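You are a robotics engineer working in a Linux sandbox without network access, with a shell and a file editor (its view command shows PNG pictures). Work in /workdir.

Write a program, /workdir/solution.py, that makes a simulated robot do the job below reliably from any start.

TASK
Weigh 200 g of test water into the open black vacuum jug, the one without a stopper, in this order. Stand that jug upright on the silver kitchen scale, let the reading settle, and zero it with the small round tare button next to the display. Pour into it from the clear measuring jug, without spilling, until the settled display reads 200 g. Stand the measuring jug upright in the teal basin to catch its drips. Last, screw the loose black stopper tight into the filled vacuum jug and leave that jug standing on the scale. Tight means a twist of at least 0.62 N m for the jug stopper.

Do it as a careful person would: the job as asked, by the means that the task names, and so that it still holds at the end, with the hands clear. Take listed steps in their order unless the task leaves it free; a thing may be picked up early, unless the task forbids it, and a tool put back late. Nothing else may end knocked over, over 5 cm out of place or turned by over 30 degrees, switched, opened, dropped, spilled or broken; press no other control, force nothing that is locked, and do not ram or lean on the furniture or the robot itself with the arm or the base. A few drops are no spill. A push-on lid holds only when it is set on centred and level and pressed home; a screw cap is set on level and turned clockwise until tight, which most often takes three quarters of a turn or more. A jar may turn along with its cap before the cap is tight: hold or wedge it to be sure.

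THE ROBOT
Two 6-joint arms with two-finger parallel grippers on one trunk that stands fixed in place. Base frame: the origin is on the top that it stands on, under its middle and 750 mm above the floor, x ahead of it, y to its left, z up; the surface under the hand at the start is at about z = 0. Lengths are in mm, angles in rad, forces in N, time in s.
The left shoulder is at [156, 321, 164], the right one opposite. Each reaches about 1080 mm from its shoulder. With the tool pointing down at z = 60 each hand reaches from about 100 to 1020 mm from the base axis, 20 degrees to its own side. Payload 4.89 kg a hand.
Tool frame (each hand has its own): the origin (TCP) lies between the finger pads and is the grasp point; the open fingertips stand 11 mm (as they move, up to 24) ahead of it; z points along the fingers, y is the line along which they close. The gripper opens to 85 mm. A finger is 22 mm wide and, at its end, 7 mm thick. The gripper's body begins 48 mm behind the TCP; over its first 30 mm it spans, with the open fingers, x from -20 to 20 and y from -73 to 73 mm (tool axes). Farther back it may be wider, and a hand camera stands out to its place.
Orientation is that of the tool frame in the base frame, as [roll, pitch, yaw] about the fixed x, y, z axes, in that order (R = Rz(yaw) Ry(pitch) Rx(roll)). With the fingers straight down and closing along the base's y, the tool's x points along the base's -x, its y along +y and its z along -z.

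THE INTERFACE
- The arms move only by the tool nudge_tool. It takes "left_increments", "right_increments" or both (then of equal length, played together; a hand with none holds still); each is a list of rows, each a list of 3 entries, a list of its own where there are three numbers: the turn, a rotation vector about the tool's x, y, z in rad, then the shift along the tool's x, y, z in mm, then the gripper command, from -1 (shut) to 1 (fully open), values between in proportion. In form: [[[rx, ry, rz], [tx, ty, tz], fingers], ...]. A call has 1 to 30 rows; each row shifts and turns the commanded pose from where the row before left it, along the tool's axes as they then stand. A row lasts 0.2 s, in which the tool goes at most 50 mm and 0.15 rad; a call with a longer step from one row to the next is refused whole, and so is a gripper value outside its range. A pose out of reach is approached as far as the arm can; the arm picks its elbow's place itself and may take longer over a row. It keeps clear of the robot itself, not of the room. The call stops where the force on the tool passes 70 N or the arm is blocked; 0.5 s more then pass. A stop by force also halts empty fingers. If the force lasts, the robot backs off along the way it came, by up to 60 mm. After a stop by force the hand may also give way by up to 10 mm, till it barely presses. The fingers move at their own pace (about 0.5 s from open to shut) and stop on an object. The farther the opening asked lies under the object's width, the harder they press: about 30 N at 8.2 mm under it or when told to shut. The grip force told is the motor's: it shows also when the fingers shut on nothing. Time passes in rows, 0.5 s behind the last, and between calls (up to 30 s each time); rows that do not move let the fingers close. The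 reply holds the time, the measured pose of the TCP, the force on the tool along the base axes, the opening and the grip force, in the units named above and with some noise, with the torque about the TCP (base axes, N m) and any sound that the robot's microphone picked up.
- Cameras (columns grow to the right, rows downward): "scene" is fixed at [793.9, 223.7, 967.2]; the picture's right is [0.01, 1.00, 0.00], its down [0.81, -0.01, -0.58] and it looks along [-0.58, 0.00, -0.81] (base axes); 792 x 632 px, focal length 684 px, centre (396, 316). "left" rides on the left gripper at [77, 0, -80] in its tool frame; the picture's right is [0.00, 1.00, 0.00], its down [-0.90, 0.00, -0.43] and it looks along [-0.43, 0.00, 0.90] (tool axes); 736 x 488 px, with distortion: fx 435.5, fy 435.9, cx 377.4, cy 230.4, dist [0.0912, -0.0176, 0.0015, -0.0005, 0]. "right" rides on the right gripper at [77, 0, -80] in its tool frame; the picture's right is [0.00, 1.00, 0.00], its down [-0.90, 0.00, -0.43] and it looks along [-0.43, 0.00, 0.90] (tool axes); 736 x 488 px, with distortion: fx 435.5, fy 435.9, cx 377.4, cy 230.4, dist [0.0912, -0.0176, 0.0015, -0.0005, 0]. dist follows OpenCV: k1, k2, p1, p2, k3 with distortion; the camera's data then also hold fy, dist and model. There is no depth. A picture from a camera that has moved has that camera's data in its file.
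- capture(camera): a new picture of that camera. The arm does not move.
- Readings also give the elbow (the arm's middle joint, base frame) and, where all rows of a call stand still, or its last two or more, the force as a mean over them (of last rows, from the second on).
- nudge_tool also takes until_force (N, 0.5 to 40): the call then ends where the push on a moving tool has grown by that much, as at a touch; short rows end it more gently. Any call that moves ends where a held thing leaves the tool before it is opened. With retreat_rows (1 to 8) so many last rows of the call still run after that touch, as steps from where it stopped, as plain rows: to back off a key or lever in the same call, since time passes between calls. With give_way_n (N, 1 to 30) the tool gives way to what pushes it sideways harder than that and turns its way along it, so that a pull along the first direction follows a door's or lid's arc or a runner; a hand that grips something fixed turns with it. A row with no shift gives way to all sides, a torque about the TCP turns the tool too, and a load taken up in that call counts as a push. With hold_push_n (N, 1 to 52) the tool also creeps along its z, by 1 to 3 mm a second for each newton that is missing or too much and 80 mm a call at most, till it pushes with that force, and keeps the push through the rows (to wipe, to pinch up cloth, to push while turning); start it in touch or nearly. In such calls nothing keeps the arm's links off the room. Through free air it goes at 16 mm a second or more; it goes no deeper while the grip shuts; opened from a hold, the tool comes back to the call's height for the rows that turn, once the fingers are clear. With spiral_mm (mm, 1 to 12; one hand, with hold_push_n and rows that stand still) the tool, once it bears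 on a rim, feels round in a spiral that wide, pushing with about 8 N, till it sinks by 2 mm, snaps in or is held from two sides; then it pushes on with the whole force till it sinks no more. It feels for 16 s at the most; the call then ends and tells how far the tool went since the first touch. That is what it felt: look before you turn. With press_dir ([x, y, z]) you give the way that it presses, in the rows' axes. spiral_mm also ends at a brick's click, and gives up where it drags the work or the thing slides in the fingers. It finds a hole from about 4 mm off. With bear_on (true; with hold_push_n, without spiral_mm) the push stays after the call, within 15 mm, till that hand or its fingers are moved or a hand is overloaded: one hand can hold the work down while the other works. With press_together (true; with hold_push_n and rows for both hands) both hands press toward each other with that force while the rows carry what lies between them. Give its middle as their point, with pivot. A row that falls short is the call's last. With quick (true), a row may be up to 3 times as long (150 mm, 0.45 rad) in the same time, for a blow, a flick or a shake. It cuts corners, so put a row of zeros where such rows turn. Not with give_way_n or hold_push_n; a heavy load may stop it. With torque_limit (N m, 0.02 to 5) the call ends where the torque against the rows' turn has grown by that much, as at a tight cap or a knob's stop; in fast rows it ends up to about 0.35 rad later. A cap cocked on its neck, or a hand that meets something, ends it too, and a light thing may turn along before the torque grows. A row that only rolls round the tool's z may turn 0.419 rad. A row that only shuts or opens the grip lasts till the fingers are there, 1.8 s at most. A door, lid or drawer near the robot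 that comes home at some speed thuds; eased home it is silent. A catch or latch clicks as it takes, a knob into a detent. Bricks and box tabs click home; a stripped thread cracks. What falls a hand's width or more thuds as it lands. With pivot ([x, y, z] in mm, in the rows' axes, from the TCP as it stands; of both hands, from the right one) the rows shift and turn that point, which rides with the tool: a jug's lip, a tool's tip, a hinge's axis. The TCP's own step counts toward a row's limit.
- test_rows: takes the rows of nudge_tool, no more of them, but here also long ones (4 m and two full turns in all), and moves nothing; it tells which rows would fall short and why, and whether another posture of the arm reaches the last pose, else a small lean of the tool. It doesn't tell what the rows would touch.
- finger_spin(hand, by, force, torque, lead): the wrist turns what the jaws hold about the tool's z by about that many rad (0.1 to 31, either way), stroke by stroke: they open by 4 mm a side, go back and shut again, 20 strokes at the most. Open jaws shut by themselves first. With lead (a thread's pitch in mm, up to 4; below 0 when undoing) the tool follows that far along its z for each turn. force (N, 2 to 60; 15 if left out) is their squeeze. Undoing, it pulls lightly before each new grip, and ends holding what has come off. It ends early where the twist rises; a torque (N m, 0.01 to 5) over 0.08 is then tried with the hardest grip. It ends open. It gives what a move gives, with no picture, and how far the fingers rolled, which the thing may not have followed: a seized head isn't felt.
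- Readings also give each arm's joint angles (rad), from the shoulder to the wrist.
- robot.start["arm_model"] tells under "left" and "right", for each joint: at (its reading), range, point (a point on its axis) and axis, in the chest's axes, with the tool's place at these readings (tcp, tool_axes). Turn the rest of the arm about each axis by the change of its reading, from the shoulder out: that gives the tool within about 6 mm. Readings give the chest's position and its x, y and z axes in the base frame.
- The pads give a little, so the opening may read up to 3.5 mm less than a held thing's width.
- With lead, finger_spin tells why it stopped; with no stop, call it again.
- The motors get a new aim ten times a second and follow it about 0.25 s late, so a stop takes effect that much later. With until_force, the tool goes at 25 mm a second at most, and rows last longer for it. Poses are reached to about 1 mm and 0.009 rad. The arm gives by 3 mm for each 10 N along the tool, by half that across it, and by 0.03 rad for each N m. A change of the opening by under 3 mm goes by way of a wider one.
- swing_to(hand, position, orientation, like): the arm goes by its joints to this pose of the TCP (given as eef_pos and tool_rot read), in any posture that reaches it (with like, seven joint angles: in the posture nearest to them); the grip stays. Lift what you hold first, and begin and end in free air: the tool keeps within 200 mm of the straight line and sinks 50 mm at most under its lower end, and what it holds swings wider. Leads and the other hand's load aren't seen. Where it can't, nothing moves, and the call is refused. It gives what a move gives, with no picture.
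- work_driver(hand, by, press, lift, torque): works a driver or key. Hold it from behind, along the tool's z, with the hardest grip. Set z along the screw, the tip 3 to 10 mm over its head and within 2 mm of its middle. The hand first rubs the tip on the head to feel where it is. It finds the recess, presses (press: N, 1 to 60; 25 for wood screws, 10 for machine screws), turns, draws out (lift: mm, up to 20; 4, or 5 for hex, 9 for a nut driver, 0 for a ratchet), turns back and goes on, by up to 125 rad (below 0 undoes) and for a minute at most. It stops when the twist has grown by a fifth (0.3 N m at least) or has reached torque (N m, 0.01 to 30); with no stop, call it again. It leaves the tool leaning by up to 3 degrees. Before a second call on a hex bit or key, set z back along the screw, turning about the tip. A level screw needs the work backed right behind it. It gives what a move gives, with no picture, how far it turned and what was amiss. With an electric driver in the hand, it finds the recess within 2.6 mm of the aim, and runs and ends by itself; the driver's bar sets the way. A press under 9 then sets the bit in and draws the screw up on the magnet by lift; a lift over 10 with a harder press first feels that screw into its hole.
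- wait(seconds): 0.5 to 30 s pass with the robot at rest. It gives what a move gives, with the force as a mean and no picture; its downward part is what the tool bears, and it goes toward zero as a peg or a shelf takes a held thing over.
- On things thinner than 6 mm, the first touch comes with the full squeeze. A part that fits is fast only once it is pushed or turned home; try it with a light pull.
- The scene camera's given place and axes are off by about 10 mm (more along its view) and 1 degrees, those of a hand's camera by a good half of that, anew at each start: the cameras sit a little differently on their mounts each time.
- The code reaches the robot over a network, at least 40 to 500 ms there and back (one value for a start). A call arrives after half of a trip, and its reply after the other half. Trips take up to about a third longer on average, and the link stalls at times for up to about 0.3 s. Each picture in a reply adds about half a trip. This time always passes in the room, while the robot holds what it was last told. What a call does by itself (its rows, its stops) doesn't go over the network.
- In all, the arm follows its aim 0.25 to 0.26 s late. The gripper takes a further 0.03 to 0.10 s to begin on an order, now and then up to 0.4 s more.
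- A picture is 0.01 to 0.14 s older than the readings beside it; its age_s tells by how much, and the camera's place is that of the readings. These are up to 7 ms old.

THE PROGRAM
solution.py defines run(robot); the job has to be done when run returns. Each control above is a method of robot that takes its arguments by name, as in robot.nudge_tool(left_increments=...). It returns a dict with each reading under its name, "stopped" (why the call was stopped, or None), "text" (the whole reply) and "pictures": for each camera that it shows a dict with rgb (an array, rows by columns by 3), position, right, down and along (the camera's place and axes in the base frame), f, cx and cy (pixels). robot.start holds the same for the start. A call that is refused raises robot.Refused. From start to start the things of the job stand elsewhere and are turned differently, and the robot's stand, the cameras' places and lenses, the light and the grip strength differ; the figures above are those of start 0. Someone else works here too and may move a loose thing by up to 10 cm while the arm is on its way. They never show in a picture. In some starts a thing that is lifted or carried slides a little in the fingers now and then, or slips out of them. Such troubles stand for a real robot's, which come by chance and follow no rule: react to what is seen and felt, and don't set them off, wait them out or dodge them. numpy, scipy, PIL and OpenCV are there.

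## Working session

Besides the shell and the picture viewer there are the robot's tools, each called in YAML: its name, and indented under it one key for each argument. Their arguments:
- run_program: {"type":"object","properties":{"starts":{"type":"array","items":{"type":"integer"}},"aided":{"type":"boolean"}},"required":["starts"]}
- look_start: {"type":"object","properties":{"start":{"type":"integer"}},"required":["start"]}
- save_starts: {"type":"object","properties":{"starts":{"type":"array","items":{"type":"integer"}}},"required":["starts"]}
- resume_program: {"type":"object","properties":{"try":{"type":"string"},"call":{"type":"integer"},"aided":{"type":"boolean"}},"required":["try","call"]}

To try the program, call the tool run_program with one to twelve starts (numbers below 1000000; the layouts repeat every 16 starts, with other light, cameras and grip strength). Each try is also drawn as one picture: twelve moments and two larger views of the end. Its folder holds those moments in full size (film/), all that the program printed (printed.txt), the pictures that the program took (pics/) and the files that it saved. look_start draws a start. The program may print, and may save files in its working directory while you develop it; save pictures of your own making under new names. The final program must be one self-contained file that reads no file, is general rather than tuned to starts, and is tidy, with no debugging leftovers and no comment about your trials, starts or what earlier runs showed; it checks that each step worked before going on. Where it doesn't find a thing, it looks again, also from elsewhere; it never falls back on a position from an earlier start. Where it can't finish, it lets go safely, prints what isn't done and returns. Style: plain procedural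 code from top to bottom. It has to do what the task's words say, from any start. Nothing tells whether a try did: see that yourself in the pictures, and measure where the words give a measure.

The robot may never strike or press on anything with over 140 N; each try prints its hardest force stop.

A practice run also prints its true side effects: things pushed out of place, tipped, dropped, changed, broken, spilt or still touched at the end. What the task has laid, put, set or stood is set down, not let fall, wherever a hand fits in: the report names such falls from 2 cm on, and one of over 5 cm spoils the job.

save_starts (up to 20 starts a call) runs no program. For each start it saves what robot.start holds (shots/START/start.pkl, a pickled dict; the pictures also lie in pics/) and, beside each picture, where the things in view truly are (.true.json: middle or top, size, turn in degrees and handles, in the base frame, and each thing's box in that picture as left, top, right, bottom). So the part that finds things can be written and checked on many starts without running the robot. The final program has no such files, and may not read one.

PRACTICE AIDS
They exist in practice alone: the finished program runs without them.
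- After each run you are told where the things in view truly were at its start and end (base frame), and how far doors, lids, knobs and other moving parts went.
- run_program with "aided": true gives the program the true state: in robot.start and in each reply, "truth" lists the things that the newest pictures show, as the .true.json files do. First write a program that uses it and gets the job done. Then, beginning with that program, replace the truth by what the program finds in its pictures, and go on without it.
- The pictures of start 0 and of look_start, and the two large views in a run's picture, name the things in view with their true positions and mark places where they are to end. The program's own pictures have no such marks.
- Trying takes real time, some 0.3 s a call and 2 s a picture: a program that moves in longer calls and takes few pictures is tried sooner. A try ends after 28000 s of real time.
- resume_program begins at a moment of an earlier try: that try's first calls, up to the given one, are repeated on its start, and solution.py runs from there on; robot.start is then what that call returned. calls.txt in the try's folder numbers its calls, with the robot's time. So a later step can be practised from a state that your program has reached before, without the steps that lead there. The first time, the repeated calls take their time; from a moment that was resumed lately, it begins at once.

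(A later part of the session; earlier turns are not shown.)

```bash
cd /workdir && cat src/b_vision.py
```

```text
# ---------------------------------------------------------------- cameras

def look(hand, settle=0.7):
    """A new picture of a hand's camera, taken once the arm has come to rest."""
    if settle:
        wait(settle)
    picture = bot.robot.capture(camera=hand)["pictures"][hand]
    lens = np.array([[picture["f"], 0, picture["cx"]], [0, picture.get("fy", picture["f"]), picture["cy"]], [0, 0, 1]])
    return SimpleNamespace(hand=hand, rgb=np.ascontiguousarray(picture["rgb"]), given=given_pose(picture), lens=lens,
                           distortion=np.array(picture.get("dist", np.zeros(5)), float), width=width(hand),
                           load=bot.load[hand], edges=None)


def tool_pose(shot):
    return compose(shot.given, inverse(bot.mount[shot.hand]))


def camera(shot):
    return compose(shot.given, bot.correction[shot.hand])


def project(shot, points):
    """Columns and rows at which points show in a picture, and whether they lie within it."""
    x, y, z = np.moveaxis(seen_from(camera(shot), points), -1, 0)
    x, y = x / np.maximum(z, 1), y / np.maximum(z, 1)
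    square = np.minimum(x * x + y * y, 2)
    k1, k2, p1, p2, k3 = shot.distortion
    stretch = 1 + square * (k1 + square * (k2 + square * k3))
    column = (x * stretch + 2 * p1 * x * y + p2 * (square + 2 * x * x)) * shot.lens[0, 0] + shot.lens[0, 2]
    row = (y * stretch + 2 * p2 * x * y + p1 * (square + 2 * y * y)) * shot.lens[1, 1] + shot.lens[1, 2]
    rows, columns = shot.rgb.shape[:2]
    return column, row, (z > 1) & (column > 2) & (row > 2) & (column < columns - 3) & (row < rows - 3)


def sample(shot, image, points):
    """What an image, the size of the picture, holds at a grid of points; zero outside."""
    column, row, inside = project(shot, points)
    return cv2.remap(image, np.where(inside, column, -9).astype(np.float32), row.astype(np.float32), cv2.INTER_LINEAR)


def bench_grid(step):
    x, y = np.meshgrid(np.arange(*BENCH[0], step), np.arange(*BENCH[1], step), indexing="ij")
    return np.stack([x, y, np.zeros(x.shape)], axis=-1)


def bare_bench(shot):
    """Where a picture shows the green of the bench."""
    red, green, blue = cv2.split(cv2.GaussianBlur(shot.rgb.astype(np.float32), (0, 0), 1.5))
    return ((green > 1.1 * red) & (green > 1.06 * blue) & (green > 25)).astype(np.float32)


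def bench_matches(shots, reach, step=1.25, half=18):
    """Pairs of places at which two pictures put the same patch of the bench's grain."""
    grid, plans = bench_grid(step), []
    for shot in shots:
        grey = np.log(cv2.cvtColor(shot.rgb, cv2.COLOR_RGB2GRAY).astype(np.float32) + 10)
        bare = cv2.erode(bare_bench(shot), np.ones((7, 7)))
        around = cv2.GaussianBlur(grey * bare, (0, 0), 5) / (cv2.GaussianBlur(bare, (0, 0), 5) + 1e-3)
        grain = np.clip(cv2.GaussianBlur(grey, (0, 0), 0.8) - around, -0.1, 0.1) * bare
        plans.append((sample(shot, grain, grid), cv2.blur(sample(shot, bare, grid), (2 * half + 1,) * 2) > 0.85))
    wide, matches = half + int(reach / step), []
    for a, b in combinations(range(len(shots)), 2):
        both = (plans[a][1] & plans[b][1])[wide:-wide:12, wide:-wide:12]
        for i, j in np.argwhere(both) * 12 + wide:
            likeness = cv2.matchTemplate(plans[b][0][i - wide:i + wide + 1, j - wide:j + wide + 1],
                                         plans[a][0][i - half:i + half + 1, j - half:j + half + 1], cv2.TM_CCOEFF_NORMED)
            _, best, _, (column, row) = cv2.minMaxLoc(likeness)
            if best > 0.6 and 0 < min(row, column) and max(row, column) < len(likeness) - 1:
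                lines = likeness[row - 1:row + 2, column], likeness[row, column - 1:column + 2]
                fine = [(line[0] - line[2]) / (2 * (line[0] - 2 * line[1] + line[2]) - 1e-9) for line in lines]
                matches.append((a, b, grid[i, j], grid[i, j] + np.r_[np.add((row, column), fine) - wide + half, 0] * step))
    return matches


def calibrate(hand, shots):
    """Find how the camera really sits on the hand: all its pictures must agree about the bench."""
    def on_bench(change, given, rays):
        position = given[0] + given[1] @ change[:3]
        rays = np.einsum("nij,nj->ni", given[1] @ turn(change[3:] / 500), rays)
        return position[:, :2] - rays[:, :2] * position[:, 2:] / rays[:, 2:]

    change = np.zeros(6)
    for reach, scatter in ((26, 1.0), (5, 0.3)):
        matches = bench_matches(shots, reach)
        if len(matches) < 30:
            raise Setback(f"the {hand} camera shows too little to be calibrated")
        ends = []
        for k in (0, 1):
            given = [np.array([shots[match[k]].given[part] for match in matches]) for part in (0, 1)]
            ends.append((given, np.array([seen_from(camera(shots[match[k]]), match[k + 2]) for match in matches])))
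        change = least_squares(lambda c: np.r_[(on_bench(c, *ends[0]) - on_bench(c, *ends[1])).ravel(), c * scatter / 10],
                               change, loss="cauchy", f_scale=scatter).x
        bot.correction[hand] = change[:3], turn(change[3:] / 500)
        if DEBUG: r = np.linalg.norm(on_bench(change, *ends[0]) - on_bench(change, *ends[1]), axis=1); print(hand, len(matches), change, np.percentile(r, [25, 50, 75]))


def viewpoint(hand, target, distance, towards, pitch):
    """The tool's pose at which its camera looks at the target along a heading, pitched down."""
    along = heading(towards) * cos(pitch) - UP * sin(pitch)
    right = heading(towards + pi / 2)
    lens = np.asarray(target, float) - distance * along, np.stack([right, np.cross(along, right), along], axis=1)
    return compose(lens, inverse(bot.mount[hand]))


# ---------------------------------------------------------------- finding things

def edge_field(rgb):
    """For each pixel, how clear an edge it lies on and which way that runs, as a complex number of twice its angle."""
    image = cv2.GaussianBlur(np.log(rgb.astype(np.float32) + 20), (0, 0), 0.9)
    down, across = np.gradient(image, axis=(0, 1))
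    field = blurred(((down - 1j * across) ** 2).sum(axis=2), 1.0)
    strength = np.sqrt(np.abs(field))
    strongest = cv2.blur(cv2.dilate(strength, np.ones((7, 7))), (5, 5))
    return field / (strength + 1e-6) / (strongest + 0.012)


def blurred(field, sigma):
    pair = np.ascontiguousarray(field, np.complex64).view(np.float32).reshape(*field.shape, 2)
    return cv2.GaussianBlur(pair, (0, 0), sigma).view(np.complex64)[..., 0]


def hidden_by_hand(shot):
    """Where the fingers, and a black thing between them, hide the view."""
    half, tip = shot.width / 2, fingertip(shot.width)
    boxes = [((-12, half - 1, -30), (12, half + 10, tip + 1)), ((-14, half + 1, -55), (15, half + 22, tip - 30)),
             ((-20, 0, -70), (20, 75, -42))]
    solids = [block(*box) * (1, side, 1) for box in boxes for side in (-1, 1)]
    if shot.load and shot.load.name != "measure":
        body = np.vstack([ring(radius + 2, height, 12) for radius, height in OUTLINE[shot.load.name]])
        solids.append(carried(shot.load.pose, body))
    mask = np.zeros(shot.rgb.shape[:2], np.uint8)
    for solid in solids:
        column, row, _ = project(shot, carried(tool_pose(shot), solid))
        cv2.fillConvexPoly(mask, cv2.convexHull(np.c_[column, row].astype(np.int32)), 1)
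    return mask > 0


def edges_along(shot, points, tangents, blur):
    """The edges at points of a picture, turned so that those along the tangents are real and positive.

    The blur is in mm at the points. Points out of view give NaN.
    """
    if shot.edges is None:
        shot.edges, shot.hidden = {0: edge_field(shot.rgb)}, hidden_by_hand(shot)
        shot.edges[0][shot.hidden] = 0
    level = int(round(blur * shot.lens[0, 0] / np.abs(camera(shot)[0][2] - points[..., 2]).mean()))
    if level not in shot.edges:
        shot.edges[level] = blurred(shot.edges[0], level)
    column, row, inside = project(shot, points)
    ahead = project(shot, points + tangents)
    way = ahead[0] - column + 1j * (ahead[1] - row)
    pair = cv2.remap(shot.edges[level][..., None].view(np.float32), np.atleast_2d(column).astype(np.float32),
                     np.atleast_2d(row).astype(np.float32), cv2.INTER_LINEAR)
    along = pair.view(np.complex64).reshape(way.shape) * np.conj(way / (np.abs(way) + 1e-9)) ** 2
    inside &= ~shot.hidden[np.where(inside, row, 0).astype(int), np.where(inside, column, 0).astype(int)]
    return np.where(inside, along, np.nan)


def with_tangents(line):
    tangents = np.gradient(line, axis=0)
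    return np.c_[line, tangents / np.linalg.norm(tangents, axis=1, keepdims=True)]


def rounded_box(middle, half_x, half_y, radius, step):
    corners = [np.add(middle, (x * (half_x - radius), y * (half_y - radius), 0)) + radius * heading(k * pi / 2 + a)
               for k, (x, y) in enumerate([(1, 1), (-1, 1), (-1, -1), (1, -1)]) for a in np.linspace(0, pi / 2, 5)]
    return along_line(corners + corners[:1], step)


@cache
def fixed_lines(name):
    """The edges that a thing shows from every side, as points with tangents."""
    lines = [ring(radius, height, min(radius / 4, 5)) for radius, height in RINGS[name]]
    if name == "scale":
        lines += [rounded_box(PLATE, *PLATE_HALVES, 17, 7), rounded_box(DISPLAY, *DISPLAY_HALVES, 0.5, 4)]
    if name == "jug":
        lines += [along_line([(-35, 16 * side, 198), (-46, 13.5 * side, 199), (-60, 6 * side, 200), (-60.5, 0, 200)], 2.5)
                  for side in (-1, 1)]
    if name == "measure":
        rim = lines[0]
        rim[:, :2] *= 1 + 0.185 * np.exp(-(np.arctan2(rim[:, 1:2], -rim[:, :1]) / 0.33) ** 2)
    return np.vstack([with_tangents(line) for line in lines])


def outline(name, eye):
    """The edges that a thing shows to an eye, both in its own frame, as points with tangents."""
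    lines = [fixed_lines(name)]
    if name in HANDLE:
        radius, height, spread, rise = with_tangents(along_line(OUTLINE[name], 6)).T
        bearing = (radius + spread / np.maximum(rise, 0.2) * (eye[2] - height)) / max(np.hypot(*eye[:2]), 1)
        for side in (-1, 1):
            angle = np.arctan2(eye[1], eye[0]) + side * np.arccos(np.clip(bearing, -1, 1))
            wall = np.stack([radius * cos(angle), radius * sin(angle), height, spread * cos(angle), spread * sin(angle), rise], axis=1)
            lines.append(wall[(np.abs(bearing) < 1) & (height < 180)])
        bar = with_tangents(np.insert(along_line(HANDLE[name], 3.5), 1, 0, axis=1))
        across = np.cross(bar[:, 3:], eye - bar[:, :3]) * HANDLE_HALVES[name]
        across *= HANDLE_HALVES[name] / np.linalg.norm(across, axis=1, keepdims=True)
        lines += [np.c_[bar[:, :3] + side * across, bar[:, 3:]] for side in (-1, 1)]
    lines = np.vstack(lines)
    if name == "jug":
        radius, height = along_line(OUTLINE[name], 12).T
        share = (height - lines[:, 2:3]) / (eye[2] - lines[:, 2:3])
        rays = lines[:, None, :2] + share[..., None] * (eye[:2] - lines[:, None, :2])
        lines = lines[~((np.linalg.norm(rays, axis=2) < radius - 1) & (share > 0) & (lines[:, 2:3] < 197)).any(axis=1)]
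    return lines


def likeness(name, shots, pose, blur=0.0):
    """How well the pictures show the edges of a thing in this pose: in sum over what chance gives, and from 0 to 1."""
    marks = []
    for shot in shots:
        lines = outline(name, seen_from(pose, camera(shot)[0]))
        along = edges_along(shot, carried(pose, lines[:, :3]), lines[:, 3:] @ pose[1].T, blur)
        along = along[np.isfinite(along)]
        marks.append(np.maximum(along.real, 0) ** 4 / (np.abs(along) + 1e-6) ** 3)
    marks = np.concatenate(marks)
    return (marks - (0.06 if blur else 0.12)).sum(), marks.sum() / max(len(marks), 0.5 * len(lines))


def polish(name, shots, pose, freedoms):
    """The best fitting pose near the given one. The freedoms are shifts (0 to 2) and turns (3 to 5) in the thing's frame."""
    def changed(amounts):
        twist = np.zeros(6)
        twist[freedoms] = amounts
        return compose(pose, (twist[:3], turn(twist[3:] / 80)))

    amounts = np.zeros(len(freedoms))
    for blur in (2.0, 0.0):
        simplex = amounts + np.vstack([np.zeros(len(freedoms)), np.eye(len(freedoms)) * (blur + 0.8)])
        amounts = minimize(lambda a: -likeness(name, shots, changed(a), blur)[0], amounts, method="Nelder-Mead",
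                           options={"initial_simplex": simplex, "xatol": 0.1 + blur / 5, "fatol": np.inf, "maxfev": 120}).x
    return changed(amounts)


def ring_peaks(name, shots, grid, count):
    """The places of a grid at which the pictures best show a thing's rings."""
    step, votes = grid[1, 0, 0] - grid[0, 0, 0], 0
    for radius, height in RINGS[name][:2]:
        views = np.array([edges_along(shot, grid + height * UP, heading(0), 0.6 * step) for shot in shots])
        plan = np.conj(np.nansum(views, axis=0)) / (np.isfinite(views).sum(axis=0) + 0.5)
        x, y = np.mgrid[-int(radius / step) - 2:int(radius / step) + 3, -int(radius / step) - 2:int(radius / step) + 3] * step
        band = np.maximum(0, 1 - np.abs(np.hypot(x, y) - radius) / step)
        votes = votes + fftconvolve(plan, -band / band.sum() * np.exp(-2j * np.arctan2(y, x)), mode="same").real
    peaks = np.argwhere(votes == cv2.dilate(votes, np.ones((7, 7))))
    return [grid[i, j] for i, j in sorted(peaks, key=lambda peak: -votes[tuple(peak)])[:count]]


def best_place(name, shots, reach=None):
    """Where the pictures best show a thing, within reach of its last place or anywhere on the bench, and how well."""
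    def rough(pose):
        return likeness(name, shots, pose, 3.0)[0]

    last = bot.places.get(name)
    if reach is None:
        spots = ring_peaks(name, shots, bench_grid(2.0), 24 if name == "scale" else 6)
    else:
        span = np.arange(-reach - RINGS[name][0][0], reach + RINGS[name][0][0], 2.0)
        grid = last[:3] + np.stack(np.meshgrid(span, span, [0.0], indexing="ij"), axis=-1)[:, :, 0]
        spots = [spot for spot in ring_peaks(name, shots, grid, 8) if np.linalg.norm(spot - last[:3]) < reach][:4]
    if name not in (*HANDLE, "scale"):
        angles, freedoms = [0.0], [0, 1]
    elif reach is not None and reach <= NEARBY:
        angles, freedoms = last[3] + radians([-12, -6, 0, 6, 12]), [0, 1, 5]
    else:
        angles, freedoms = np.linspace(-pi, pi, 60, endpoint=False), [0, 1, 5]
    guesses = [max((frame(np.r_[spot, angle]) for angle in angles), key=rough) for spot in spots]
    guesses = sorted(guesses, key=rough, reverse=True)[:3] + ([] if reach is None else [frame(last)])
    fits = [polish(name, shots, guess, freedoms) for guess in guesses]
    if DEBUG: bot.fits = [(fit, likeness(name, shots, fit)[1]) for fit in fits]
    best = max(fits, key=lambda pose: likeness(name, shots, pose)[0])
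    return place_of(best), likeness(name, shots, best)[1]


def locate(name, shots, reach=None):
    """Take a thing's place from pictures. Tells whether they show it."""
    place, quality = best_place(name, shots, reach)
    if quality >= GOOD_FIT[name]:
        bot.places[name] = place
    return quality >= GOOD_FIT[name]


def overview(hand, skew=0):
    """Pictures of a hand's half of the bench."""
    shots = []
    for target, towards, pitch in OVERVIEWS[hand]:
        if try_travel(hand, viewpoint(hand, (*target, 0), 560, radians(towards + skew), radians(pitch))):
            shots.append(look(hand))
    return shots


def find(hand, name, sides=(0, 50, -50)):
    """Fix a thing's place from two sides. If it is not about where it was, search the bench for it."""
    height, distance = SIGHT[name]
    for search in (False, True):
        if search and not locate(name, overview(hand, 25)):
            break
        shots = []
        for side in sides:
            target = on_thing(bot.places[name], PAN if name == "scale" else height * UP)
            if try_travel(hand, viewpoint(hand, target, distance, radians(side), radians(66))):
                shots.append(look(hand))
                if len(shots) > 1 and locate(name, shots[-2:], FAR):
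                    return bot.places[name]
        if len(shots) == 1 and locate(name, shots, FAR):
            return bot.places[name]
    raise Setback(f"the {WORDS[name]} is not to be seen")


def confirm(hand, name, tolerance=6.0):
    """Check from where the hand is that a thing still stands at its place, and refine that."""
    before = bot.places[name]
    if not locate(name, [look(hand)], NEARBY):
        raise Setback(f"the {WORDS[name]} is no longer where it was")
    change = bot.places[name] - before
    if np.linalg.norm(change[:2]) > tolerance or abs(wrap(change[3])) > radians(1.5 * tolerance):
        raise Setback(f"the {WORDS[name]} has been moved")
    return bot.places[name]


def check_load(hand, settle=0.7):
    """See how the load lies in the fingers, in which it may have slid. Tells by how far that has changed."""
    load, shot = bot.load[hand], look(hand, settle)
    shot.load = None
    tool = tool_pose(shot)
    guesses = [compose(compose(tool, (np.array([x, 0.0, z]), turn([0, angle, 0]))), load.pose)
               for x in (0, -4, 4, -9, 9) for z in (0, -4, 4, 9) for angle in (0, -0.05, 0.05, -0.11, 0.11, -0.18, 0.18)]
    guesses = guesses[:1] + sorted(guesses, key=lambda pose: -likeness(load.name, [shot], pose, 2.0)[0])[:3]
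    best = max((polish(load.name, [shot], guess, [0, 1, 2, 4]) for guess in guesses),
               key=lambda pose: likeness(load.name, [shot], pose)[0])
    if likeness(load.name, [shot], best)[1] < GOOD_FIT[load.name]:
        raise Setback(f"the {WORDS[load.name]} does not lie in the fingers as it should")
    seen, points = compose(inverse(tool), best), surface(load.name, 20)
    change = np.linalg.norm(carried(seen, points) - carried(load.pose, points), axis=1).max()
    if change > SLIDE_NOTICED:
        load.pose = seen
    return change


# ---------------------------------------------------------------- the display

@cache
def glyphs():
    ink = np.array([[" .+#".index(mark) for mark in row] for row in TYPE], np.float32)
    return np.hsplit(cv2.GaussianBlur(cv2.resize(ink, None, fx=3, fy=3), (0, 0), 1.0), 11)


def read_display(shot):
    """The grams that the display shows in a picture, or None if they cannot be read."""
    grey = -cv2.cvtColor(shot.rgb, cv2.COLOR_RGB2GRAY).astype(np.float32)
    for count, pitch in ((3, 11.0), (2, 11.85), (1, 11.85)):
        middles = [k - (count + 0.6) / 2 for k in range(count)] + [(count + 0.5) / 2]
        marks = []
        for middle in middles:
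            down, right = np.mgrid[-30:31, -22.5:23] * pitch / 30
            points = DISPLAY + np.stack([2 - down, -right - middle * pitch, 0 * down], axis=-1)
            cell = sample(shot, grey, on_thing(bot.places["scale"], points))
            marks.append([cv2.dilate(cv2.matchTemplate(cell, glyph, cv2.TM_CCOEFF_NORMED), np.ones((3, 3))) for glyph in glyphs()])
        marks = np.array(marks).reshape(count + 1, 11, -1)
        marks = marks[:, :, (marks[:-1, :10].max(axis=1).sum(axis=0) + marks[-1, 10]).argmax()]
        ranked = np.sort(marks[:-1, :10], axis=1)
        if DEBUG: bot.ocr.append((count, ranked[:, -1].min(), marks[-1, 10], (ranked[:, -1] - ranked[:, -2]).min()))
        if min(ranked[:, -1].min(), marks[-1, 10]) > 0.65 and (ranked[:, -1] - ranked[:, -2]).min() > 0.025:
            return int("".join(map(str, marks[:-1, :10].argmax(axis=1))))
    return None


def grams_shown():
    """Read the display with the left camera, which has to face it."""
    for _ in range(3):
        shot = look("left", 0)
        grams = read_display(shot)
        if grams is None and locate("scale", [shot], FAR):
            grams = read_display(shot)
        if grams is not None:
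            return grams
        wait(0.5)
    raise Setback("the display cannot be read")


def settled_grams():
    """The reading once it has stood still for two seconds."""
    readings = [grams_shown()]
    while len(readings) < 3 or len(set(readings[-3:])) > 1:
        if len(readings) > 12:
            return int(np.median(readings[-5:]))
        wait(0.8)
        readings.append(grams_shown())
    return readings[-1]


def face_display(other=None):
    """Bring the left camera to where it sees the display past the jug."""
    scale, room = bot.places["scale"], obstacles()
    options = [viewpoint("left", on_thing(scale, DISPLAY), distance, scale[3] + radians(towards), radians(pitch))
               for distance in (330, 380, 440) for towards, pitch in
               [(-60, 65), (-75, 60), (-45, 68), (-85, 55), (-30, 72), (-60, 75), (0, 75), (-90, 75)]]
    travel("left", roomiest(options, lambda pose: room_at("left", [pose], room, other=other)))
    if not locate("scale", [look("left")], FAR):
        raise Setback("the scale is not in sight")
```

```bash
cd /workdir && cat src/c_job.py; cat dev/hook_log.py; cat dev/fake.py; cat dev/build.sh
```

```text
# ---------------------------------------------------------------- taking and setting down

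def load_at(name, grasp, place):
    """A thing as the load of a hand that grasps it at its place."""
    return SimpleNamespace(name=name, pose=compose(inverse(grasp), frame(place)))


def holding(load, pose):
    """The tool's pose that brings its load into a pose."""
    return compose(pose, inverse(load.pose))


def close_in(hand, pose):
    """The last stretch towards a thing, on which nothing may be touched."""
    if feel(hand, pose, 6, 8):
        raise Setback(f"the {hand} fingers met something on their way")
    trim(hand, pose)


def grip(hand, name, narrowest, widest):
    if not narrowest < set_fingers(hand, SHUT) < widest:
        raise Setback(f"the fingers did not get hold of the {WORDS[name]}")


def release(hand, distance=70.0):
    """Open the fingers and draw them back."""
    bot.load[hand] = None
    set_fingers(hand, OPEN if width(hand) > 40 else HANDLE_OPENING)
    move(hand, backed_off(bot.aim[hand], distance), speed=25)


def set_down(hand, place):
    """Lower the load from over its place until that bears it, and let go."""
    load = bot.load[hand]
    goal = holding(load, frame(place))
    trim(hand, (np.r_[goal[0][:2], bot.aim[hand][0][2]], goal[1]))
    touched = feel(hand, raised(goal, 10), 5.5, 8) or feel(hand, raised(goal, -12), 5.5, 2)
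    if not touched or measured(hand)[0][2] - goal[0][2] > 12:
        move(hand, raised(bot.aim[hand], 20), speed=10)
        raise Setback(f"the {WORDS[load.name]} did not come to stand where it should")
    bot.places[load.name] = place
    release(hand)


def clear_hands():
    """Put back whatever the hands carry, let go and withdraw."""
    for hand in sorted(REST, key=lambda hand: bool(bot.load[hand])):
        try:
            wait(0.5)
            bot.aim[hand], load = measured(hand), bot.load[hand]
            if load and width(hand) > 5:
                above = raised(holding(load, frame(bot.places[load.name])), 35)
                if np.linalg.norm(above[0][:2] - bot.aim[hand][0][:2]) > 15:
                    travel(hand, above, least=-15.0, **CARRYING)
                set_down(hand, bot.places[load.name])
            elif bot.aim[hand][0][2] < 260:
                release(hand)
            bot.load[hand] = None
            set_fingers(hand, OPEN)
            travel(hand, (REST[hand], tool_axes(pi)), least=-15.0)
        except (Setback, bot.robot.Refused) as trouble:
            print(f"The {hand} hand could not withdraw: {trouble}.")


# ---------------------------------------------------------------- finding everything

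def survey():
    """Look the bench over with both hands, calibrate their cameras on it and find the things."""
    for hand in REST:
        get_ready(hand)
    shots = []
    for skew in (0, 25):
        for hand in ("right", "left"):
            shots += overview(hand, skew)
            rest(hand)
            calibrate(hand, [shot for shot in shots if shot.hand == hand])
        missing = [name for name in WORDS if not locate(name, shots) and name != "stack"]
        if not missing:
            return
    raise Setback(f"the {WORDS[missing[0]]} is not to be seen")


# ---------------------------------------------------------------- the vacuum jug onto the scale

def jug_grips():
    """Poses, in the jug's frame, that take it by the collar with the fingers clear of spout and handle."""
    collar = (JUG_TOP + 0.5) * UP
    yield from ((collar, tool_axes(side)) for side in (pi, 0.0))
    for lean, skew, end in product(radians([12, 20]), radians([0, -35, 35]), (pi, 0.0)):
        yield from ((collar, tool_axes(side + skew, lean, end + skew)) for side in (pi, 0.0))


def jug_way(grasp, load, goal, lift, aside, laps, turn_first):
    """A way that carries the jug low over the bench to above its goal."""
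    first, last = (raised(pose, lift - compose(pose, load.pose)[0][2]) for pose in (grasp, holding(load, frame(goal))))
    across = np.cross(UP, last[0] - first[0]) / max(np.linalg.norm(last[0] - first[0]), 1.0)
    middle = [((first[0] + last[0]) / 2 + aside * across, (first, last)[turn_first][1])] if turn_first is not None else []
    return route([first, *middle, last], laps, speed=25)


def plan_jug_move(hand, jug, goal):
    """The grip on the jug, the goal for it and the kind of way there that leave most room."""
    room, carry_room = obstacles(["jug"]), obstacles(["jug", "scale"])
    points = on_thing(jug, surface("jug"))
    body = cKDTree(points[points[:, 2] < jug[2] + 180])

    def room_for(relative, place):
        reach = [raised(compose(frame(place), relative), height) for height in (50, 25, 0)]
        return min(room_at(hand, reach, room), room_at(hand, reach, body) + 8 if place is jug else np.inf)

    def rate(plan):
        relative, end, kind, fixed = plan
        grasp = compose(frame(jug), relative)
        load = load_at("jug", grasp, jug)
        return min(fixed, room_at(hand, jug_way(grasp, load, end, *kind)[::2], carry_room, load))

    goals = [goal + (0, 0, 0, angle) for angle in radians([0, -12, 12])]
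    ends = [(relative, end, min(room_for(relative, jug), room_for(relative, end))) for relative in jug_grips() for end in goals]
    ends = sorted(ends, key=lambda entry: -min(entry[2], 15))[:12]
    kinds = [(lift, aside, laps, turn_first) for lift in (PAN[2] + 12, 75) for laps in (0, 1)
             for aside, turn_first in [(0, None), *product((0, 60, -60, 110, -110), (0, 1))]]
    return roomiest(((relative, end, kind, fixed) for kind in kinds for relative, end, fixed in ends), rate,
                    min(12.0, ends[0][2]))[:3]


def jug_goal():
    """The middle of the pan, a little away from the tare button, with the handle pointing ahead."""
    return np.r_[on_thing(bot.places["scale"], PAN + (5, 3, 0)), 0.0]


def stands_on_pan():
    off = bot.places["jug"] - jug_goal()
    return abs(off[2]) < 1 and np.linalg.norm(off[:2]) < 14 and abs(wrap(off[3])) < radians(22)


def stand_jug_on_scale():
    hand = "left"
    set_fingers(hand, OPEN)
    find(hand, "scale")
    jug = find(hand, "jug")
    if stands_on_pan():
        return
    relative, goal, kind = plan_jug_move(hand, jug, jug_goal())
    travel(hand, raised(compose(frame(jug), relative), 50))
    jug = confirm(hand, "jug")
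    grasp = compose(frame(jug), relative)
    trim(hand, raised(grasp, 50))
    close_in(hand, grasp)
    grip(hand, "jug", 75, 82)
    bot.load[hand] = load_at("jug", grasp, jug)
    way = jug_way(grasp, bot.load[hand], goal, *kind)
    move(hand, way[0], speed=12)
    if weight(hand) < 2:
        raise Setback("the vacuum jug did not come up")
    go(hand, way)
    confirm(hand, "scale", 8)
    set_down(hand, goal)
    confirm(hand, "jug", 10)
    if not stands_on_pan():
        raise Setback("the vacuum jug does not stand in the middle of the scale")


# ---------------------------------------------------------------- the tare button

def tare_press(away, lean, lean_to, skew):
    """The pose in which the shut fingers just touch the button, leaning away from the jug."""
    tip = on_thing(bot.places["scale"], BUTTON) - 3 * heading(away + lean_to)
    return backed_off((tip, tool_axes(away + skew, lean, away + lean_to)), fingertip(SHUT))


def zero_scale():
    hand = "left"
    face_display()
    if not bot.tare_pressed and settled_grams() < 100:
        raise Setback("the scale does not bear the vacuum jug")
    set_fingers(hand, SHUT)
    away = np.arctan2(*(bot.places["scale"] - bot.places["jug"])[1::-1])
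    room = obstacles(["scale"])
    options = list(product(radians([12, 9, 6]), radians([0, 20, 40, 60, -20]), radians([-20, 0, 20, -40])))
    manner = roomiest(options, lambda option: room_at(hand, [backed_off(tare_press(away, *option), distance)
                                                             for distance in (230, 170, 120, 80, 40, 0)], room))
    travel(hand, backed_off(tare_press(away, *manner), 230))
    move(hand, backed_off(tare_press(away, *manner), 40), speed=30)
    confirm(hand, "scale")
    press = tare_press(away, *manner)
    trim(hand, backed_off(press, 40))
    close_in(hand, backed_off(press, 8))
    wait(1.5)
    bot.tare_pressed = True
    feel(hand, backed_off(press, -8), 5, 1.5)
    move(hand, backed_off(press, 230), speed=30)
    set_fingers(hand, OPEN)
    face_display()
    if settled_grams() != 0:
        raise Setback("the display does not show zero")


# ---------------------------------------------------------------- pouring

def measure_grasp(measure):
    """The pads on the handle's top bar and the fingertips against the wall, which keeps the jug from sagging."""
    return on_thing(measure, (77, 0, 122)), tool_axes(measure[3] + pi, radians(35), measure[3])


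def find_measure():
    facing = np.degrees(bot.places["measure"][3]) + 180
    return find("right", "measure", sorted((facing + side for side in (-70, 0, 70, 180)), key=lambda a: -cos(radians(a - 45))))


def take_measure():
    hand = "right"
    set_fingers(hand, HANDLE_OPENING)
    travel(hand, backed_off(measure_grasp(bot.places["measure"]), 75))
    grasp = measure_grasp(confirm(hand, "measure"))
    trim(hand, backed_off(grasp, 75))
    close_in(hand, backed_off(grasp, 12))
    measure = confirm(hand, "measure", 4)
    grasp = measure_grasp(measure)
    set_fingers(hand, 30)
    move(hand, (grasp[0] - 3 * heading(measure[3]), grasp[1]), speed=4)
    grip(hand, "measure", 18, 25)
    bot.load[hand] = load_at("measure", grasp, measure)
    move(hand, raised(bot.aim[hand], 18), speed=5)
    if weight(hand) < 1.5:
        raise Setback("the measuring jug did not come up")
    if check_load(hand) > 20:
        raise Setback("the measuring jug hangs askew in the fingers")


def pouring_pose(load, towards, tilt):
    """The tool's pose for a tilt of the measuring jug, in degrees. The lip comes over the mouth before water can flow."""
    ahead = np.interp(tilt, [0, 25, 45], [-100, -52, 4])
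    above = np.interp(tilt, [0, 45, 52, 60, 70], [75, 42, 30, 22, 16])
    lip = bot.places["jug"][:3] + (JUG_TOP + above) * UP + ahead * heading(towards)
    rotation = turn(heading(towards + pi / 2) * radians(tilt)) @ turn(UP * (towards + pi))
    return holding(load, (lip - rotation @ MEASURE_LIP, rotation))


def tip(towards, start, end, degrees_a_row):
    """Ease the measuring jug from one tilt to another."""
    shares = (1 - cos(np.linspace(0, pi, int(1.6 * abs(end - start) / degrees_a_row) + 2)[1:])) / 2
    bot.tilt = end
    go("right", [pouring_pose(bot.load["right"], towards, start + share * (end - start)) for share in shares])


def re_aim(towards):
    """If the measuring jug has slid in the fingers, bring its lip back over the mouth. Tells whether it had."""
    slid = check_load("right", 0) > SLIDE_NOTICED
    if slid:
        bot.tilt = max(DRY_TILT, bot.tilt - 4)
        move("right", pouring_pose(bot.load["right"], towards, bot.tilt), speed=6, spin_speed=0.03)
    return slid


def flow_until_slow(grams):
    """Watch the display until the water has nearly stopped, or the target is all but reached."""
    for _ in range(8):
        wait(0.6)
        before, grams = grams, grams_shown()
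        missing = TARGET_GRAMS - grams
        if missing <= 1 or grams - before <= missing / 10:
            break
    return grams


def dose(towards, grams):
    """Tip further in steps that shrink with what is missing, and tip back when the display is at the target."""
    for _ in range(80):
        missing = TARGET_GRAMS - grams
        if missing <= 1:
            flowing = bot.tilt
            tip(towards, flowing, flowing - 3, 0.8)
            grams = settled_grams()
            if grams >= TARGET_GRAMS - 1:
                return grams
            tip(towards, bot.tilt, flowing - 0.3, 0.25)
        elif bot.tilt > 85:
            break
        elif not re_aim(towards):
            tip(towards, bot.tilt, bot.tilt + np.clip(0.6 * missing / GRAMS_A_DEGREE, 0.07, 2.5), 0.6)
        grams = flow_until_slow(grams)
    raise Setback(f"the display does not rise above {grams} g")


def pour():
    hand = "right"
    rest("left")
    set_fingers(hand, HANDLE_OPENING)
    find(hand, "jug", (90, 130, 45))
    measure = find_measure()
    load, room, tilts = load_at("measure", measure_grasp(measure), measure), obstacles(["measure"]), range(0, 76, 5)
    towards = roomiest(radians([90, 105, 75, 120, 60]),
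                       lambda a: room_at(hand, [pouring_pose(load, a, tilt) for tilt in tilts], room, load, NOTHING), 10)
    face_display(taken_up(hand, [pouring_pose(load, towards, tilt) for tilt in tilts[::3]], load))
    grams = settled_grams()
    if grams >= TARGET_GRAMS - 1:
        return
    take_measure()
    move(hand, raised(bot.aim[hand], 130), speed=20)
    travel(hand, pouring_pose(bot.load[hand], towards, 0), **CARRYING)
    check_load(hand)
    confirm("left", "scale")
    trim(hand, pouring_pose(bot.load[hand], towards, 0))
    try:
        tip(towards, 0, DRY_TILT, 2.6)
        trim(hand, bot.aim[hand])
        grams = dose(towards, grams)
    finally:
        if width(hand) > 5:
            tip(towards, bot.tilt, min(bot.tilt, DRY_TILT), 2.0)
            tip(towards, bot.tilt, 0, 2.6)
    if grams > TARGET_GRAMS + 1:
        print(f"The display reads {grams} g, more than was asked.")


# ---------------------------------------------------------------- the measuring jug into the basin

def place_in_basin(angle):
    return np.r_[bot.places["basin"][:3] + BASIN_FLOOR * UP - 12 * heading(angle), angle]


def stand_measure_in_basin():
    hand = "right"
    if not bot.load[hand]:
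        find(hand, "basin")
        if np.linalg.norm((find_measure() - bot.places["basin"])[:2]) < 30:
            return
        take_measure()
        move(hand, raised(bot.aim[hand], 80), speed=20)
    load, room = bot.load[hand], obstacles(["basin"])
    for _ in range(TRIES):
        basin = bot.places["basin"]
        angle = roomiest(radians([-90, -70, -110, -50, -130, -30]), lambda a: room_at(
            hand, [raised(holding(load, frame(place_in_basin(a))), height) for height in (70, 35, 0)], room))
        travel(hand, raised(holding(load, frame(place_in_basin(angle))), 70), **CARRYING)
        if not locate("basin", [look(hand)], FAR):
            raise Setback("the basin is no longer where it was")
        if np.linalg.norm(bot.places["basin"] - basin) < 8:
            break
    check_load(hand, 0)
    set_down(hand, place_in_basin(angle))
    measure = confirm(hand, "measure", 12)
    if np.linalg.norm((measure - bot.places["basin"])[:2]) > 30:
        raise Setback("the measuring jug does not stand in the basin")


# ---------------------------------------------------------------- the stopper

def take_stopper():
    hand = "left"
    stopper = find(hand, "stopper", (0, -50, 50, -90))
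    room = obstacles(["stopper"])
    side = roomiest(radians([180, 210, 150, 240, 120, 270, 90, 60, 300]), lambda a: room_at(
        hand, [(stopper[:3] + (STOPPER_GRIP + height) * UP, tool_axes(a)) for height in (240, 180, 120, 60, 30, 0)], room))
< truncated lines 355-388 >
...et the stopper level into the mouth, down onto the thread. Tells how deep it sits."""
    hand = "left"
    load = bot.load[hand]
    travel(hand, holding(load, on_mouth(side, -50)))
    for _ in range(TRIES):
        confirm(hand, "jug")
        if check_load(hand, 0) > 6:
            raise Setback("the stopper has slid in the fingers")
        move(hand, holding(load, on_mouth(side, -6)), speed=15)
        trim(hand, holding(load, on_mouth(side, -6)), 0.5)
        touched = feel(hand, holding(load, on_mouth(side, 20)), 6, 1.5)
        depth = on_mouth(side, 0)[0][2] - compose(measured(hand), load.pose)[0][2]
        if touched and depth > 7:
            return depth
        move(hand, holding(load, on_mouth(side, -50)), speed=15)
    raise Setback("the stopper does not go into the mouth")


def twist():
    """The torque with which the stopper resists being turned clockwise."""
    return float(reading("left", "torque")[2])


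def screw_stroke(angle):
    """Turn the stopper clockwise under a light push. Tells whether it has come tight."""
    hand, tight = "left", False
    for _ in range(int(angle / 0.64)):
        position, rotation = bot.aim[hand]
        axis = compose(bot.aim[hand], bot.load[hand].pose)[0]
        poses = [(axis + spin @ (position - axis), spin @ rotation) for spin in (turn(-0.064 * k * UP) for k in range(1, 11))]
        why = follow(hand, poses, hold_push_n=SCREW_PUSH, torque_limit=max(0.1, FINAL_TORQUE - max(twist(), 0)))
        if why and "torque" not in why:
            raise Setback(f"the stopper could not be turned ({why})")
        tight = bool(why) or twist() > FINAL_TORQUE - 0.1
        if tight:
            break
    return tight


def screw_in_stopper():
    hand = "left"
    set_fingers(hand, OPEN)
    set_fingers("right", OPEN)
    rest("right")
    inserted = bot.places["stopper"][2] > PAN[2]
    jug = bot.places["jug"] if inserted else find(hand, "jug", (0, -50, -90, 50))
    room, last = obstacles(["jug", "stopper"]), jug[3] + radians(60)

    def stroke(first):
        return [(jug[:3] + (JUG_TOP + 17) * UP, tool_axes(side)) for side in np.linspace(first, last, 12)]

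    first = roomiest(jug[3] + radians([290, 275, 255, 220, 180]), lambda a: room_at(hand, stroke(a), room, other=NOTHING), 10)
    if not inserted:
        take_stopper()
        travel(hand, holding(bot.load[hand], on_mouth(first, -70)))
    hold_handle(taken_up(hand, stroke(first)))
    if inserted:
        depth = on_mouth(first, 0)[0][2] - bot.places["stopper"][2]
        travel(hand, raised(on_stopper(first, depth), 50))
    else:
        depth = insert_stopper(first)
    for _ in range(5):
        if not bot.load[hand]:
            close_in(hand, on_stopper(first, depth))
            grip(hand, "stopper", 67, 74)
            bot.load[hand] = load_at("stopper", bot.aim[hand], place_of(on_mouth(first, depth)))
        try:
            tight = screw_stroke(first - last)
            depth = on_mouth(first, 0)[0][2] - compose(measured(hand), bot.load[hand].pose)[0][2]
        finally:
            bot.places["stopper"] = place_of(on_mouth(first, depth))
            move(hand, raised(bot.aim[hand], 0.3 * SCREW_PUSH))
            release(hand, 20)
        if tight:
            break
        side = np.arctan2(bot.aim[hand][1][1, 0], bot.aim[hand][1][0, 0])
        sides = np.linspace(first - (first - side) % (2 * pi), first, 30)
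        go(hand, [(bot.aim[hand][0], tool_axes(side)) for side in sides])
    else:
        raise Setback("the stopper does not come tight")
    if depth < 13:
        raise Setback("the stopper is stuck before it is home")
    release("right")
    move(hand, raised(bot.aim[hand], 60))
    rest("right")
    confirm(hand, "jug", 10)
    rest(hand)


def on_stopper(side, depth):
    """The grasp on the stopper where it sits in the mouth."""
    return on_mouth(side, depth)[0] + STOPPER_GRIP * UP, tool_axes(side)


# ---------------------------------------------------------------- the job

STEPS = [
    ("find the things", survey),
    ("stand the vacuum jug on the scale", stand_jug_on_scale),
    ("zero the scale", zero_scale),
    (f"pour {TARGET_GRAMS} g of water", pour),
    ("stand the measuring jug in the basin", stand_measure_in_basin),
    ("screw the stopper tight", screw_in_stopper),
]


def run(robot):
    connect(robot)
    for number, (words, step) in enumerate(STEPS):
        for _ in range(TRIES):
            try:
                step()
                break
            except (Setback, robot.Refused) as trouble:
                print(f"Trying to {words}: {trouble}.")
                clear_hands()
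        else:
            print("Not done: " + "; ".join(words for words, _ in STEPS[number:]) + ".")
            return
    print("The job is done.")


# ======== DEV HOOK (logging only; perception is the real one) ========
import sys, os, pickle, re, traceback, time as _time
DEBUG = False
sys.stdout = open("log.txt", "w", buffering=1)
np.set_printoptions(precision=2, suppress=True, linewidth=200)
TRUE = {}
def true_place(name):
    key = {'jug': 'vacuum jug', 'measure': 'measuring jug', 'basin': 'plastic basin', 'stopper': 'jug stopper', 'scale': 'kitchen scale tare button', 'stack': 'jug base'}[name]
    t = TRUE.get(key)
    if name == 'basin' and 'basin' in TRUE: return np.r_[TRUE['basin']['top'][:2], 0, 0]
    if t is None: return None
    c = np.array(t['centre'], float); a = radians(t.get('yaw', 0)); z = t.get('foot_top_z', [0])[0]
    if name == 'jug': return np.r_[(c+19*heading(a))[:2], z, wrap(a+pi)]
    if name == 'measure': return np.r_[(c-15*heading(a))[:2], z, a]
    if name == 'scale': return np.r_[c[:2], 0, radians(TRUE.get('kitchen scale pan', TRUE.get('kitchen scale', {'yaw': -90}))['yaw']+90)]
    return np.r_[c[:2], z if name == 'stopper' else 0, 0]
def say(*a): print('%d %.0fs' % (bot.robot.n, bot.reply['time']), *a)
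def who(k=2):
    f = sys._getframe(k); L = []
    while f and len(L) < 3 and f.f_code.co_name not in ('run', '<module>'):
        if not f.f_code.co_name.startswith(('w_', '<')): L.append(f.f_code.co_name)
        f = f.f_back
    return '<'.join(L)
class Spy:
    def __init__(s, robot): s.r = robot; s.start = robot.start; s.Refused = robot.Refused; s.note(robot.start); s.n = 0
    def note(s, r):
        for t in r.get('truth', []): TRUE[t['name']] = t
        s.last = r.get('truth', [])
        return r
    def __getattr__(s, k):
        def w_call(**kw):
            s.n += 1
            r = s.note(getattr(s.r, k)(**kw))
            if r.get('stopped') and 'as much as was asked' not in r['stopped']: say('   STOP', who(), r['stopped'][:300])
            h = [l for l in r.get('text', '').split('\n') if l.startswith('heard')]
            if h: say('   ', h, who())
            return r
        return w_call
def wrapped(name):
    def deco(f):
        old = globals()[name]
        def w_f(*a, **k): return f(old, *a, **k)
        f.__code__ = f.__code__.replace(co_name='w_'+name); globals()[name] = w_f
    return deco
@wrapped('look')
def _(old, hand, *a):
    shot = old(hand, *a)
    d = dict(vars(shot)); d.update(v2=True, truth=dict(TRUE), seen=[t['name'] for t in bot.robot.last], places={n: true_place(n) for n in WORDS}, believed=dict(bot.places),
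        mount=bot.mount[hand], correction=bot.correction[hand], rgb=cv2.imencode('.png', shot.rgb)[1], load=shot.load and dict(vars(shot.load)), tilt=getattr(bot, 'tilt', 0))
    w = who().split('<'); f = sys._getframe(2); nm = f.f_locals.get('name', '')
    pickle.dump(d, open('s%03d_%s_%s.pkl' % (bot.robot.n, hand[0], '_'.join([w[0], nm] if nm else w[:2])), 'wb'))
    return shot
@wrapped('calibrate')
def _(old, hand, shots):
    old(hand, shots); say('calib', hand, len(shots), bot.correction[hand][0], 500*turn_vector(bot.correction[hand][1]))
@wrapped('best_place')
def _(old, name, shots, reach=None):
    p, q = old(name, shots, reach); t = true_place(name); e = ''
    if t is not None:
        e = p-t; e[3] = np.degrees(wrap(e[3])) if name in ('jug', 'measure', 'scale') else 0; e = 'err %s' % np.round(e, 1)
    say('place', name, who(), len(shots), reach, np.round(np.r_[p[:3], np.degrees(p[3])], 1), 'q %.2f' % q, e, 'LOW' if q < GOOD_FIT[name] else '')
    return p, q
@wrapped('check_load')
def _(old, hand, *a):
    c = old(hand, *a); l = bot.load[hand]; P = compose(measured(hand), l.pose); t = TRUE.get(WORDS[l.name] if l.name == 'measure' else 'jug stopper'); e = ''
    if t: e = 'err %s tilt %.1f true %s' % (np.round(carried(P, (15, 0, 72.5) if l.name == 'measure' else (0, 0, 16.5))-t['centre'], 1), np.degrees(np.arccos(min(1, P[1][2, 2]))), t['tilt'])
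    say('load', l.name, who(), 'change %.1f' % c, 'w', width(hand), e)
    return c
@wrapped('grams_shown')
def _(old):
    g = old(); say('grams', g, 'tilt %.2f' % getattr(bot, 'tilt', 0), 'real %.2f' % (np.degrees(np.arccos(min(1, compose(measured('right'), bot.load['right'].pose)[1][2, 2]))) if bot.load['right'] else 0), bot.reply.get('right_mean force'))
    return g
@wrapped('set_fingers')
def _(old, hand, o):
    w = old(hand, o)
    if o == SHUT: say('shut', hand, who(), w, reading(hand, 'force'))
    return w
@wrapped('weight')
def _(old, hand):
    w = old(hand); say('weight', hand, w); return w
@wrapped('feel')
def _(old, hand, pose, *a):
    r = old(hand, pose, *a)
    if r: say('touch', hand, who(), measured(hand)[0], 'short by', measured(hand)[0]-pose[0], reading(hand, 'force'))
    return r
@wrapped('trim')
def _(old, hand, pose, *a):
    n, e0 = bot.robot.n, measured(hand)[0]-bot.aim[hand][0]; old(hand, pose, *a)
    if TRIMLOG: say('trim', who(), bot.robot.n-n, e0, measured(hand)[0]-pose[0])
@wrapped('follow')
def _(old, hand, poses, **k):
    r = old(hand, poses, **k)
    if 'torque_limit' in k: say('turn q7 %.2f' % joint_angles(hand)[6], measured(hand)[0]-on_mouth(0, 0)[0]-STOPPER_GRIP*UP, reading(hand, 'force'), reading(hand, 'torque'), 'R', reading('right', 'force'), reading('right', 'torque'), 'lim %.2f' % k['torque_limit'])
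    return r
@wrapped('roomiest')
def _(old, options, rate, enough=15.0, least=-4.0):
    seen = []
    def w_r(o):
        seen.append(rate(o)); return seen[-1]
    try: return old(options, w_r, enough, least)
    finally:
        if max(seen) < enough or len(seen) > 14: say('   room', who(), len(seen), '%.0f' % max(seen))
TRIMLOG = True
@wrapped('run')
def _(old, robot):
    try: old(Spy(robot))
    except Exception: traceback.print_exc(file=sys.stdout)
    say('end')
# offline kinematic stand-in: perfect motion and perception, no physics; checks planning on all layouts
import sys, pickle, json, os, time, io, numpy as np
from scipy.spatial.transform import Rotation as Rot
def load(s):
    os.makedirs(f'/tmp/fake_start{s}',exist_ok=True); os.chdir(f'/tmp/fake_start{s}')
    G={}; out=sys.stdout
    src=''.join(open('/workdir/'+f).read() for f in('src/a_motion.py','src/b_vision.py','src/c_job.py','dev/hook_log.py'))
    exec(compile(src,'sol','exec'),G); G['TRIMLOG']=False
    return G,out
class Fake:
    Refused=RuntimeError
    def __init__(s,G,k):
        s.G=G; d=pickle.load(open(f'/workdir/shots/{k}/start.pkl','rb')); s.start=d; s.r=dict(d); s.r['pictures']={}; s.r['stopped']=None
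        T={}
        for c in ['scene','left','right']:
            for t in json.load(open(f'/workdir/shots/{k}/pics/000_{c}.true.json'))['things']: T[t['name']]=t
        b=np.array(T['kitchen scale tare button']['centre'])+[67,52,0]
        T['jug stopper']=dict(name='jug stopper',centre=b+[10,-160,0],foot_top_z=[0,33])
        T['jug base']=dict(name='jug base',centre=b+[0,-300,0])
        s.T=T; d['truth']=list(T.values()); s.pose={h:(np.array(d[h+'_eef_pos']),Rot.from_euler('xyz',d[h+'_tool_rot']).as_matrix()) for h in('left','right')}
        s.turned=0; s.g=0
    def rep(s,t=0,stop=None):
        s.r['time']+=t+.25
        for h,(p,R) in s.pose.items():
            s.r[h+'_eef_pos']=p.tolist(); s.r[h+'_tool_rot']=Rot.from_matrix(R).as_euler('xyz').tolist(); s.r[h+'_mean force']=[0,0,-5]
        s.r['truth']=[]; return dict(s.r,stopped=stop)
    def nudge_tool(s,**kw):
        G=s.G; bot=G['bot']; n=0; st=[]; f=sys._getframe(1)
        while f: st.append(f.f_code.co_name); f=f.f_back
        for h in s.pose:
            for rv,t,g in kw.get(h+'_increments',[]):
                assert np.linalg.norm(t)<=50 and np.linalg.norm(rv)<=0.15,(rv,t); n+=1
                p,R=s.pose[h]; p=p+R@t; R=R@Rot.from_rotvec(rv).as_matrix(); w=42.5*(g+1)
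                if w==0: w=s.r[h+'_width'] if 'set_fingers' not in st else 0 if 'zero_scale' in st else 21.6 if h=='right' else 78 if 'stand_jug_on_scale' in st else 71
                s.r[h+'_width']=w; L=bot.load[h]
                if 'until_force' in kw and L:
                    floor={'jug':18,'measure':4,'stopper':207}[L.name] if 'clear_hands' not in st else 0
                    if G['compose']((p,R),L.pose)[0][2]<floor-.5: return s.rep(n*.2+.5,'as much as was asked')
                if 'torque_limit' in kw:
                    s.turned+=rv[2]; p=p-[0,0,rv[2]*.64]
                    if s.turned>6.5: return s.rep(n*.2+.5,'torque grew as much as was asked')
                s.pose[h]=(p,R)
                q=G['posture'](h,(p,R),s.r[h+'_joint angles'],False)
                if q is None or G['posture'](h,(p,R),q) is None: print('UNREACH',h,p,q,st[3:7])
                if q is not None: s.r[h+'_joint angles']=q.tolist()
        return s.rep(n*.2+.5)
    def swing_to(s,hand,position,orientation,like):
        s.pose[hand]=(np.array(position),Rot.from_euler('xyz',orientation).as_matrix()); s.r[hand+'_joint angles']=like; return s.rep(2)
    def wait(s,seconds): return s.rep(seconds)
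def stub(G,F,moves={}):
    bot=G['bot']
    def locate(name,shots,reach=None):
        if name not in bot.places: bot.places[name]=G['true_place'](name)+moves.get(name,0)
        if reach==G['FAR'] and len(shots)<2 and 'find' in G['who'](1): print('ONE VIEW',name)
        return True
    def grams():
        if not bot.tare_pressed: return 464
        F.g=max(F.g,int((getattr(bot,'tilt',0)-55)*19)); return F.g
    from types import SimpleNamespace as NS
    G.update(locate=locate,look=lambda h,s=.7:(s and G['wait'](s),NS(hand=h))[1],calibrate=lambda h,s:None,check_load=lambda h,s=0:0,grams_shown=grams)
if __name__=='__main__':
    for k in map(int,sys.argv[1:]):
        G,out=load(k); t=time.time(); F=Fake(G,k); stub(G,F)
        G['run'](F); sys.stdout=out
        import re
        L=[re.sub(r'^\d+ \d+s +','',l.strip()) if ' end' not in l else l.strip() for l in open('log.txt') if not re.search(r's (shut|touch|weight|turn)',l)]
        print('==',k,'%.0fs'%(time.time()-t),' | '.join(L).replace('room ','').replace('travel<try_travel','tt'))
#!/bin/bash
cd /workdir; cat src/a_motion.py src/b_vision.py src/c_job.py "$@" > solution.py; python3 -c "import ast;ast.parse(open('solution.py').read())"
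```

```bash
cd /workdir && sed -n 345,392p src/c_job.py
```

```text
# ---------------------------------------------------------------- the stopper

def take_stopper():
    hand = "left"
    stopper = find(hand, "stopper", (0, -50, 50, -90))
    room = obstacles(["stopper"])
    side = roomiest(radians([180, 210, 150, 240, 120, 270, 90, 60, 300]), lambda a: room_at(
        hand, [(stopper[:3] + (STOPPER_GRIP + height) * UP, tool_axes(a)) for height in (240, 180, 120, 60, 30, 0)], room))
    travel(hand, (stopper[:3] + (STOPPER_GRIP + 240) * UP, tool_axes(side)))
    move(hand, raised(bot.aim[hand], -190))
    stopper = np.r_[confirm(hand, "stopper")[:3], side]
    grasp = stopper[:3] + STOPPER_GRIP * UP, tool_axes(side)
    trim(hand, raised(grasp, 50))
    close_in(hand, grasp)
    grip(hand, "stopper", 67, 74)
    bot.places["stopper"], bot.load[hand] = stopper, load_at("stopper", grasp, stopper)
    move(hand, raised(grasp, 15), speed=8)
    if check_load(hand) > 6:
        raise Setback("the stopper lies askew in the fingers")
    move(hand, raised(grasp, 250), speed=30)


def hold_handle(other):
    """The right hand keeps the vacuum jug from turning."""
    hand = "right"
    jug, room = bot.places["jug"], obstacles(["jug"])
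    options = [(on_thing(jug, (95, 0, 152)), tool_axes(jug[3], radians(lean), jug[3])) for lean in (40, 34, 46, 28)]
    grasp = roomiest(options, lambda pose: room_at(hand, [backed_off(pose, d) for d in (70, 35, 0)], room, other=other))
    set_fingers(hand, HANDLE_OPENING)
    travel(hand, backed_off(grasp, 70))
    trim(hand, backed_off(grasp, 70))
    close_in(hand, grasp)
    grip(hand, "jug", 12, 30)


def on_mouth(side, depth):
    """The stopper's pose when it is so deep in the jug's mouth, turned so that the camera is on that side."""
    return frame(np.r_[bot.places["jug"][:3] + (JUG_TOP - depth) * UP, side])


def insert_stopper(side):
    """Set the stopper level into the mouth, down onto the thread. Tells how deep it sits."""
    hand = "left"
    load = bot.load[hand]
    travel(hand, holding(load, on_mouth(side, -50)))
    for _ in range(TRIES):
```

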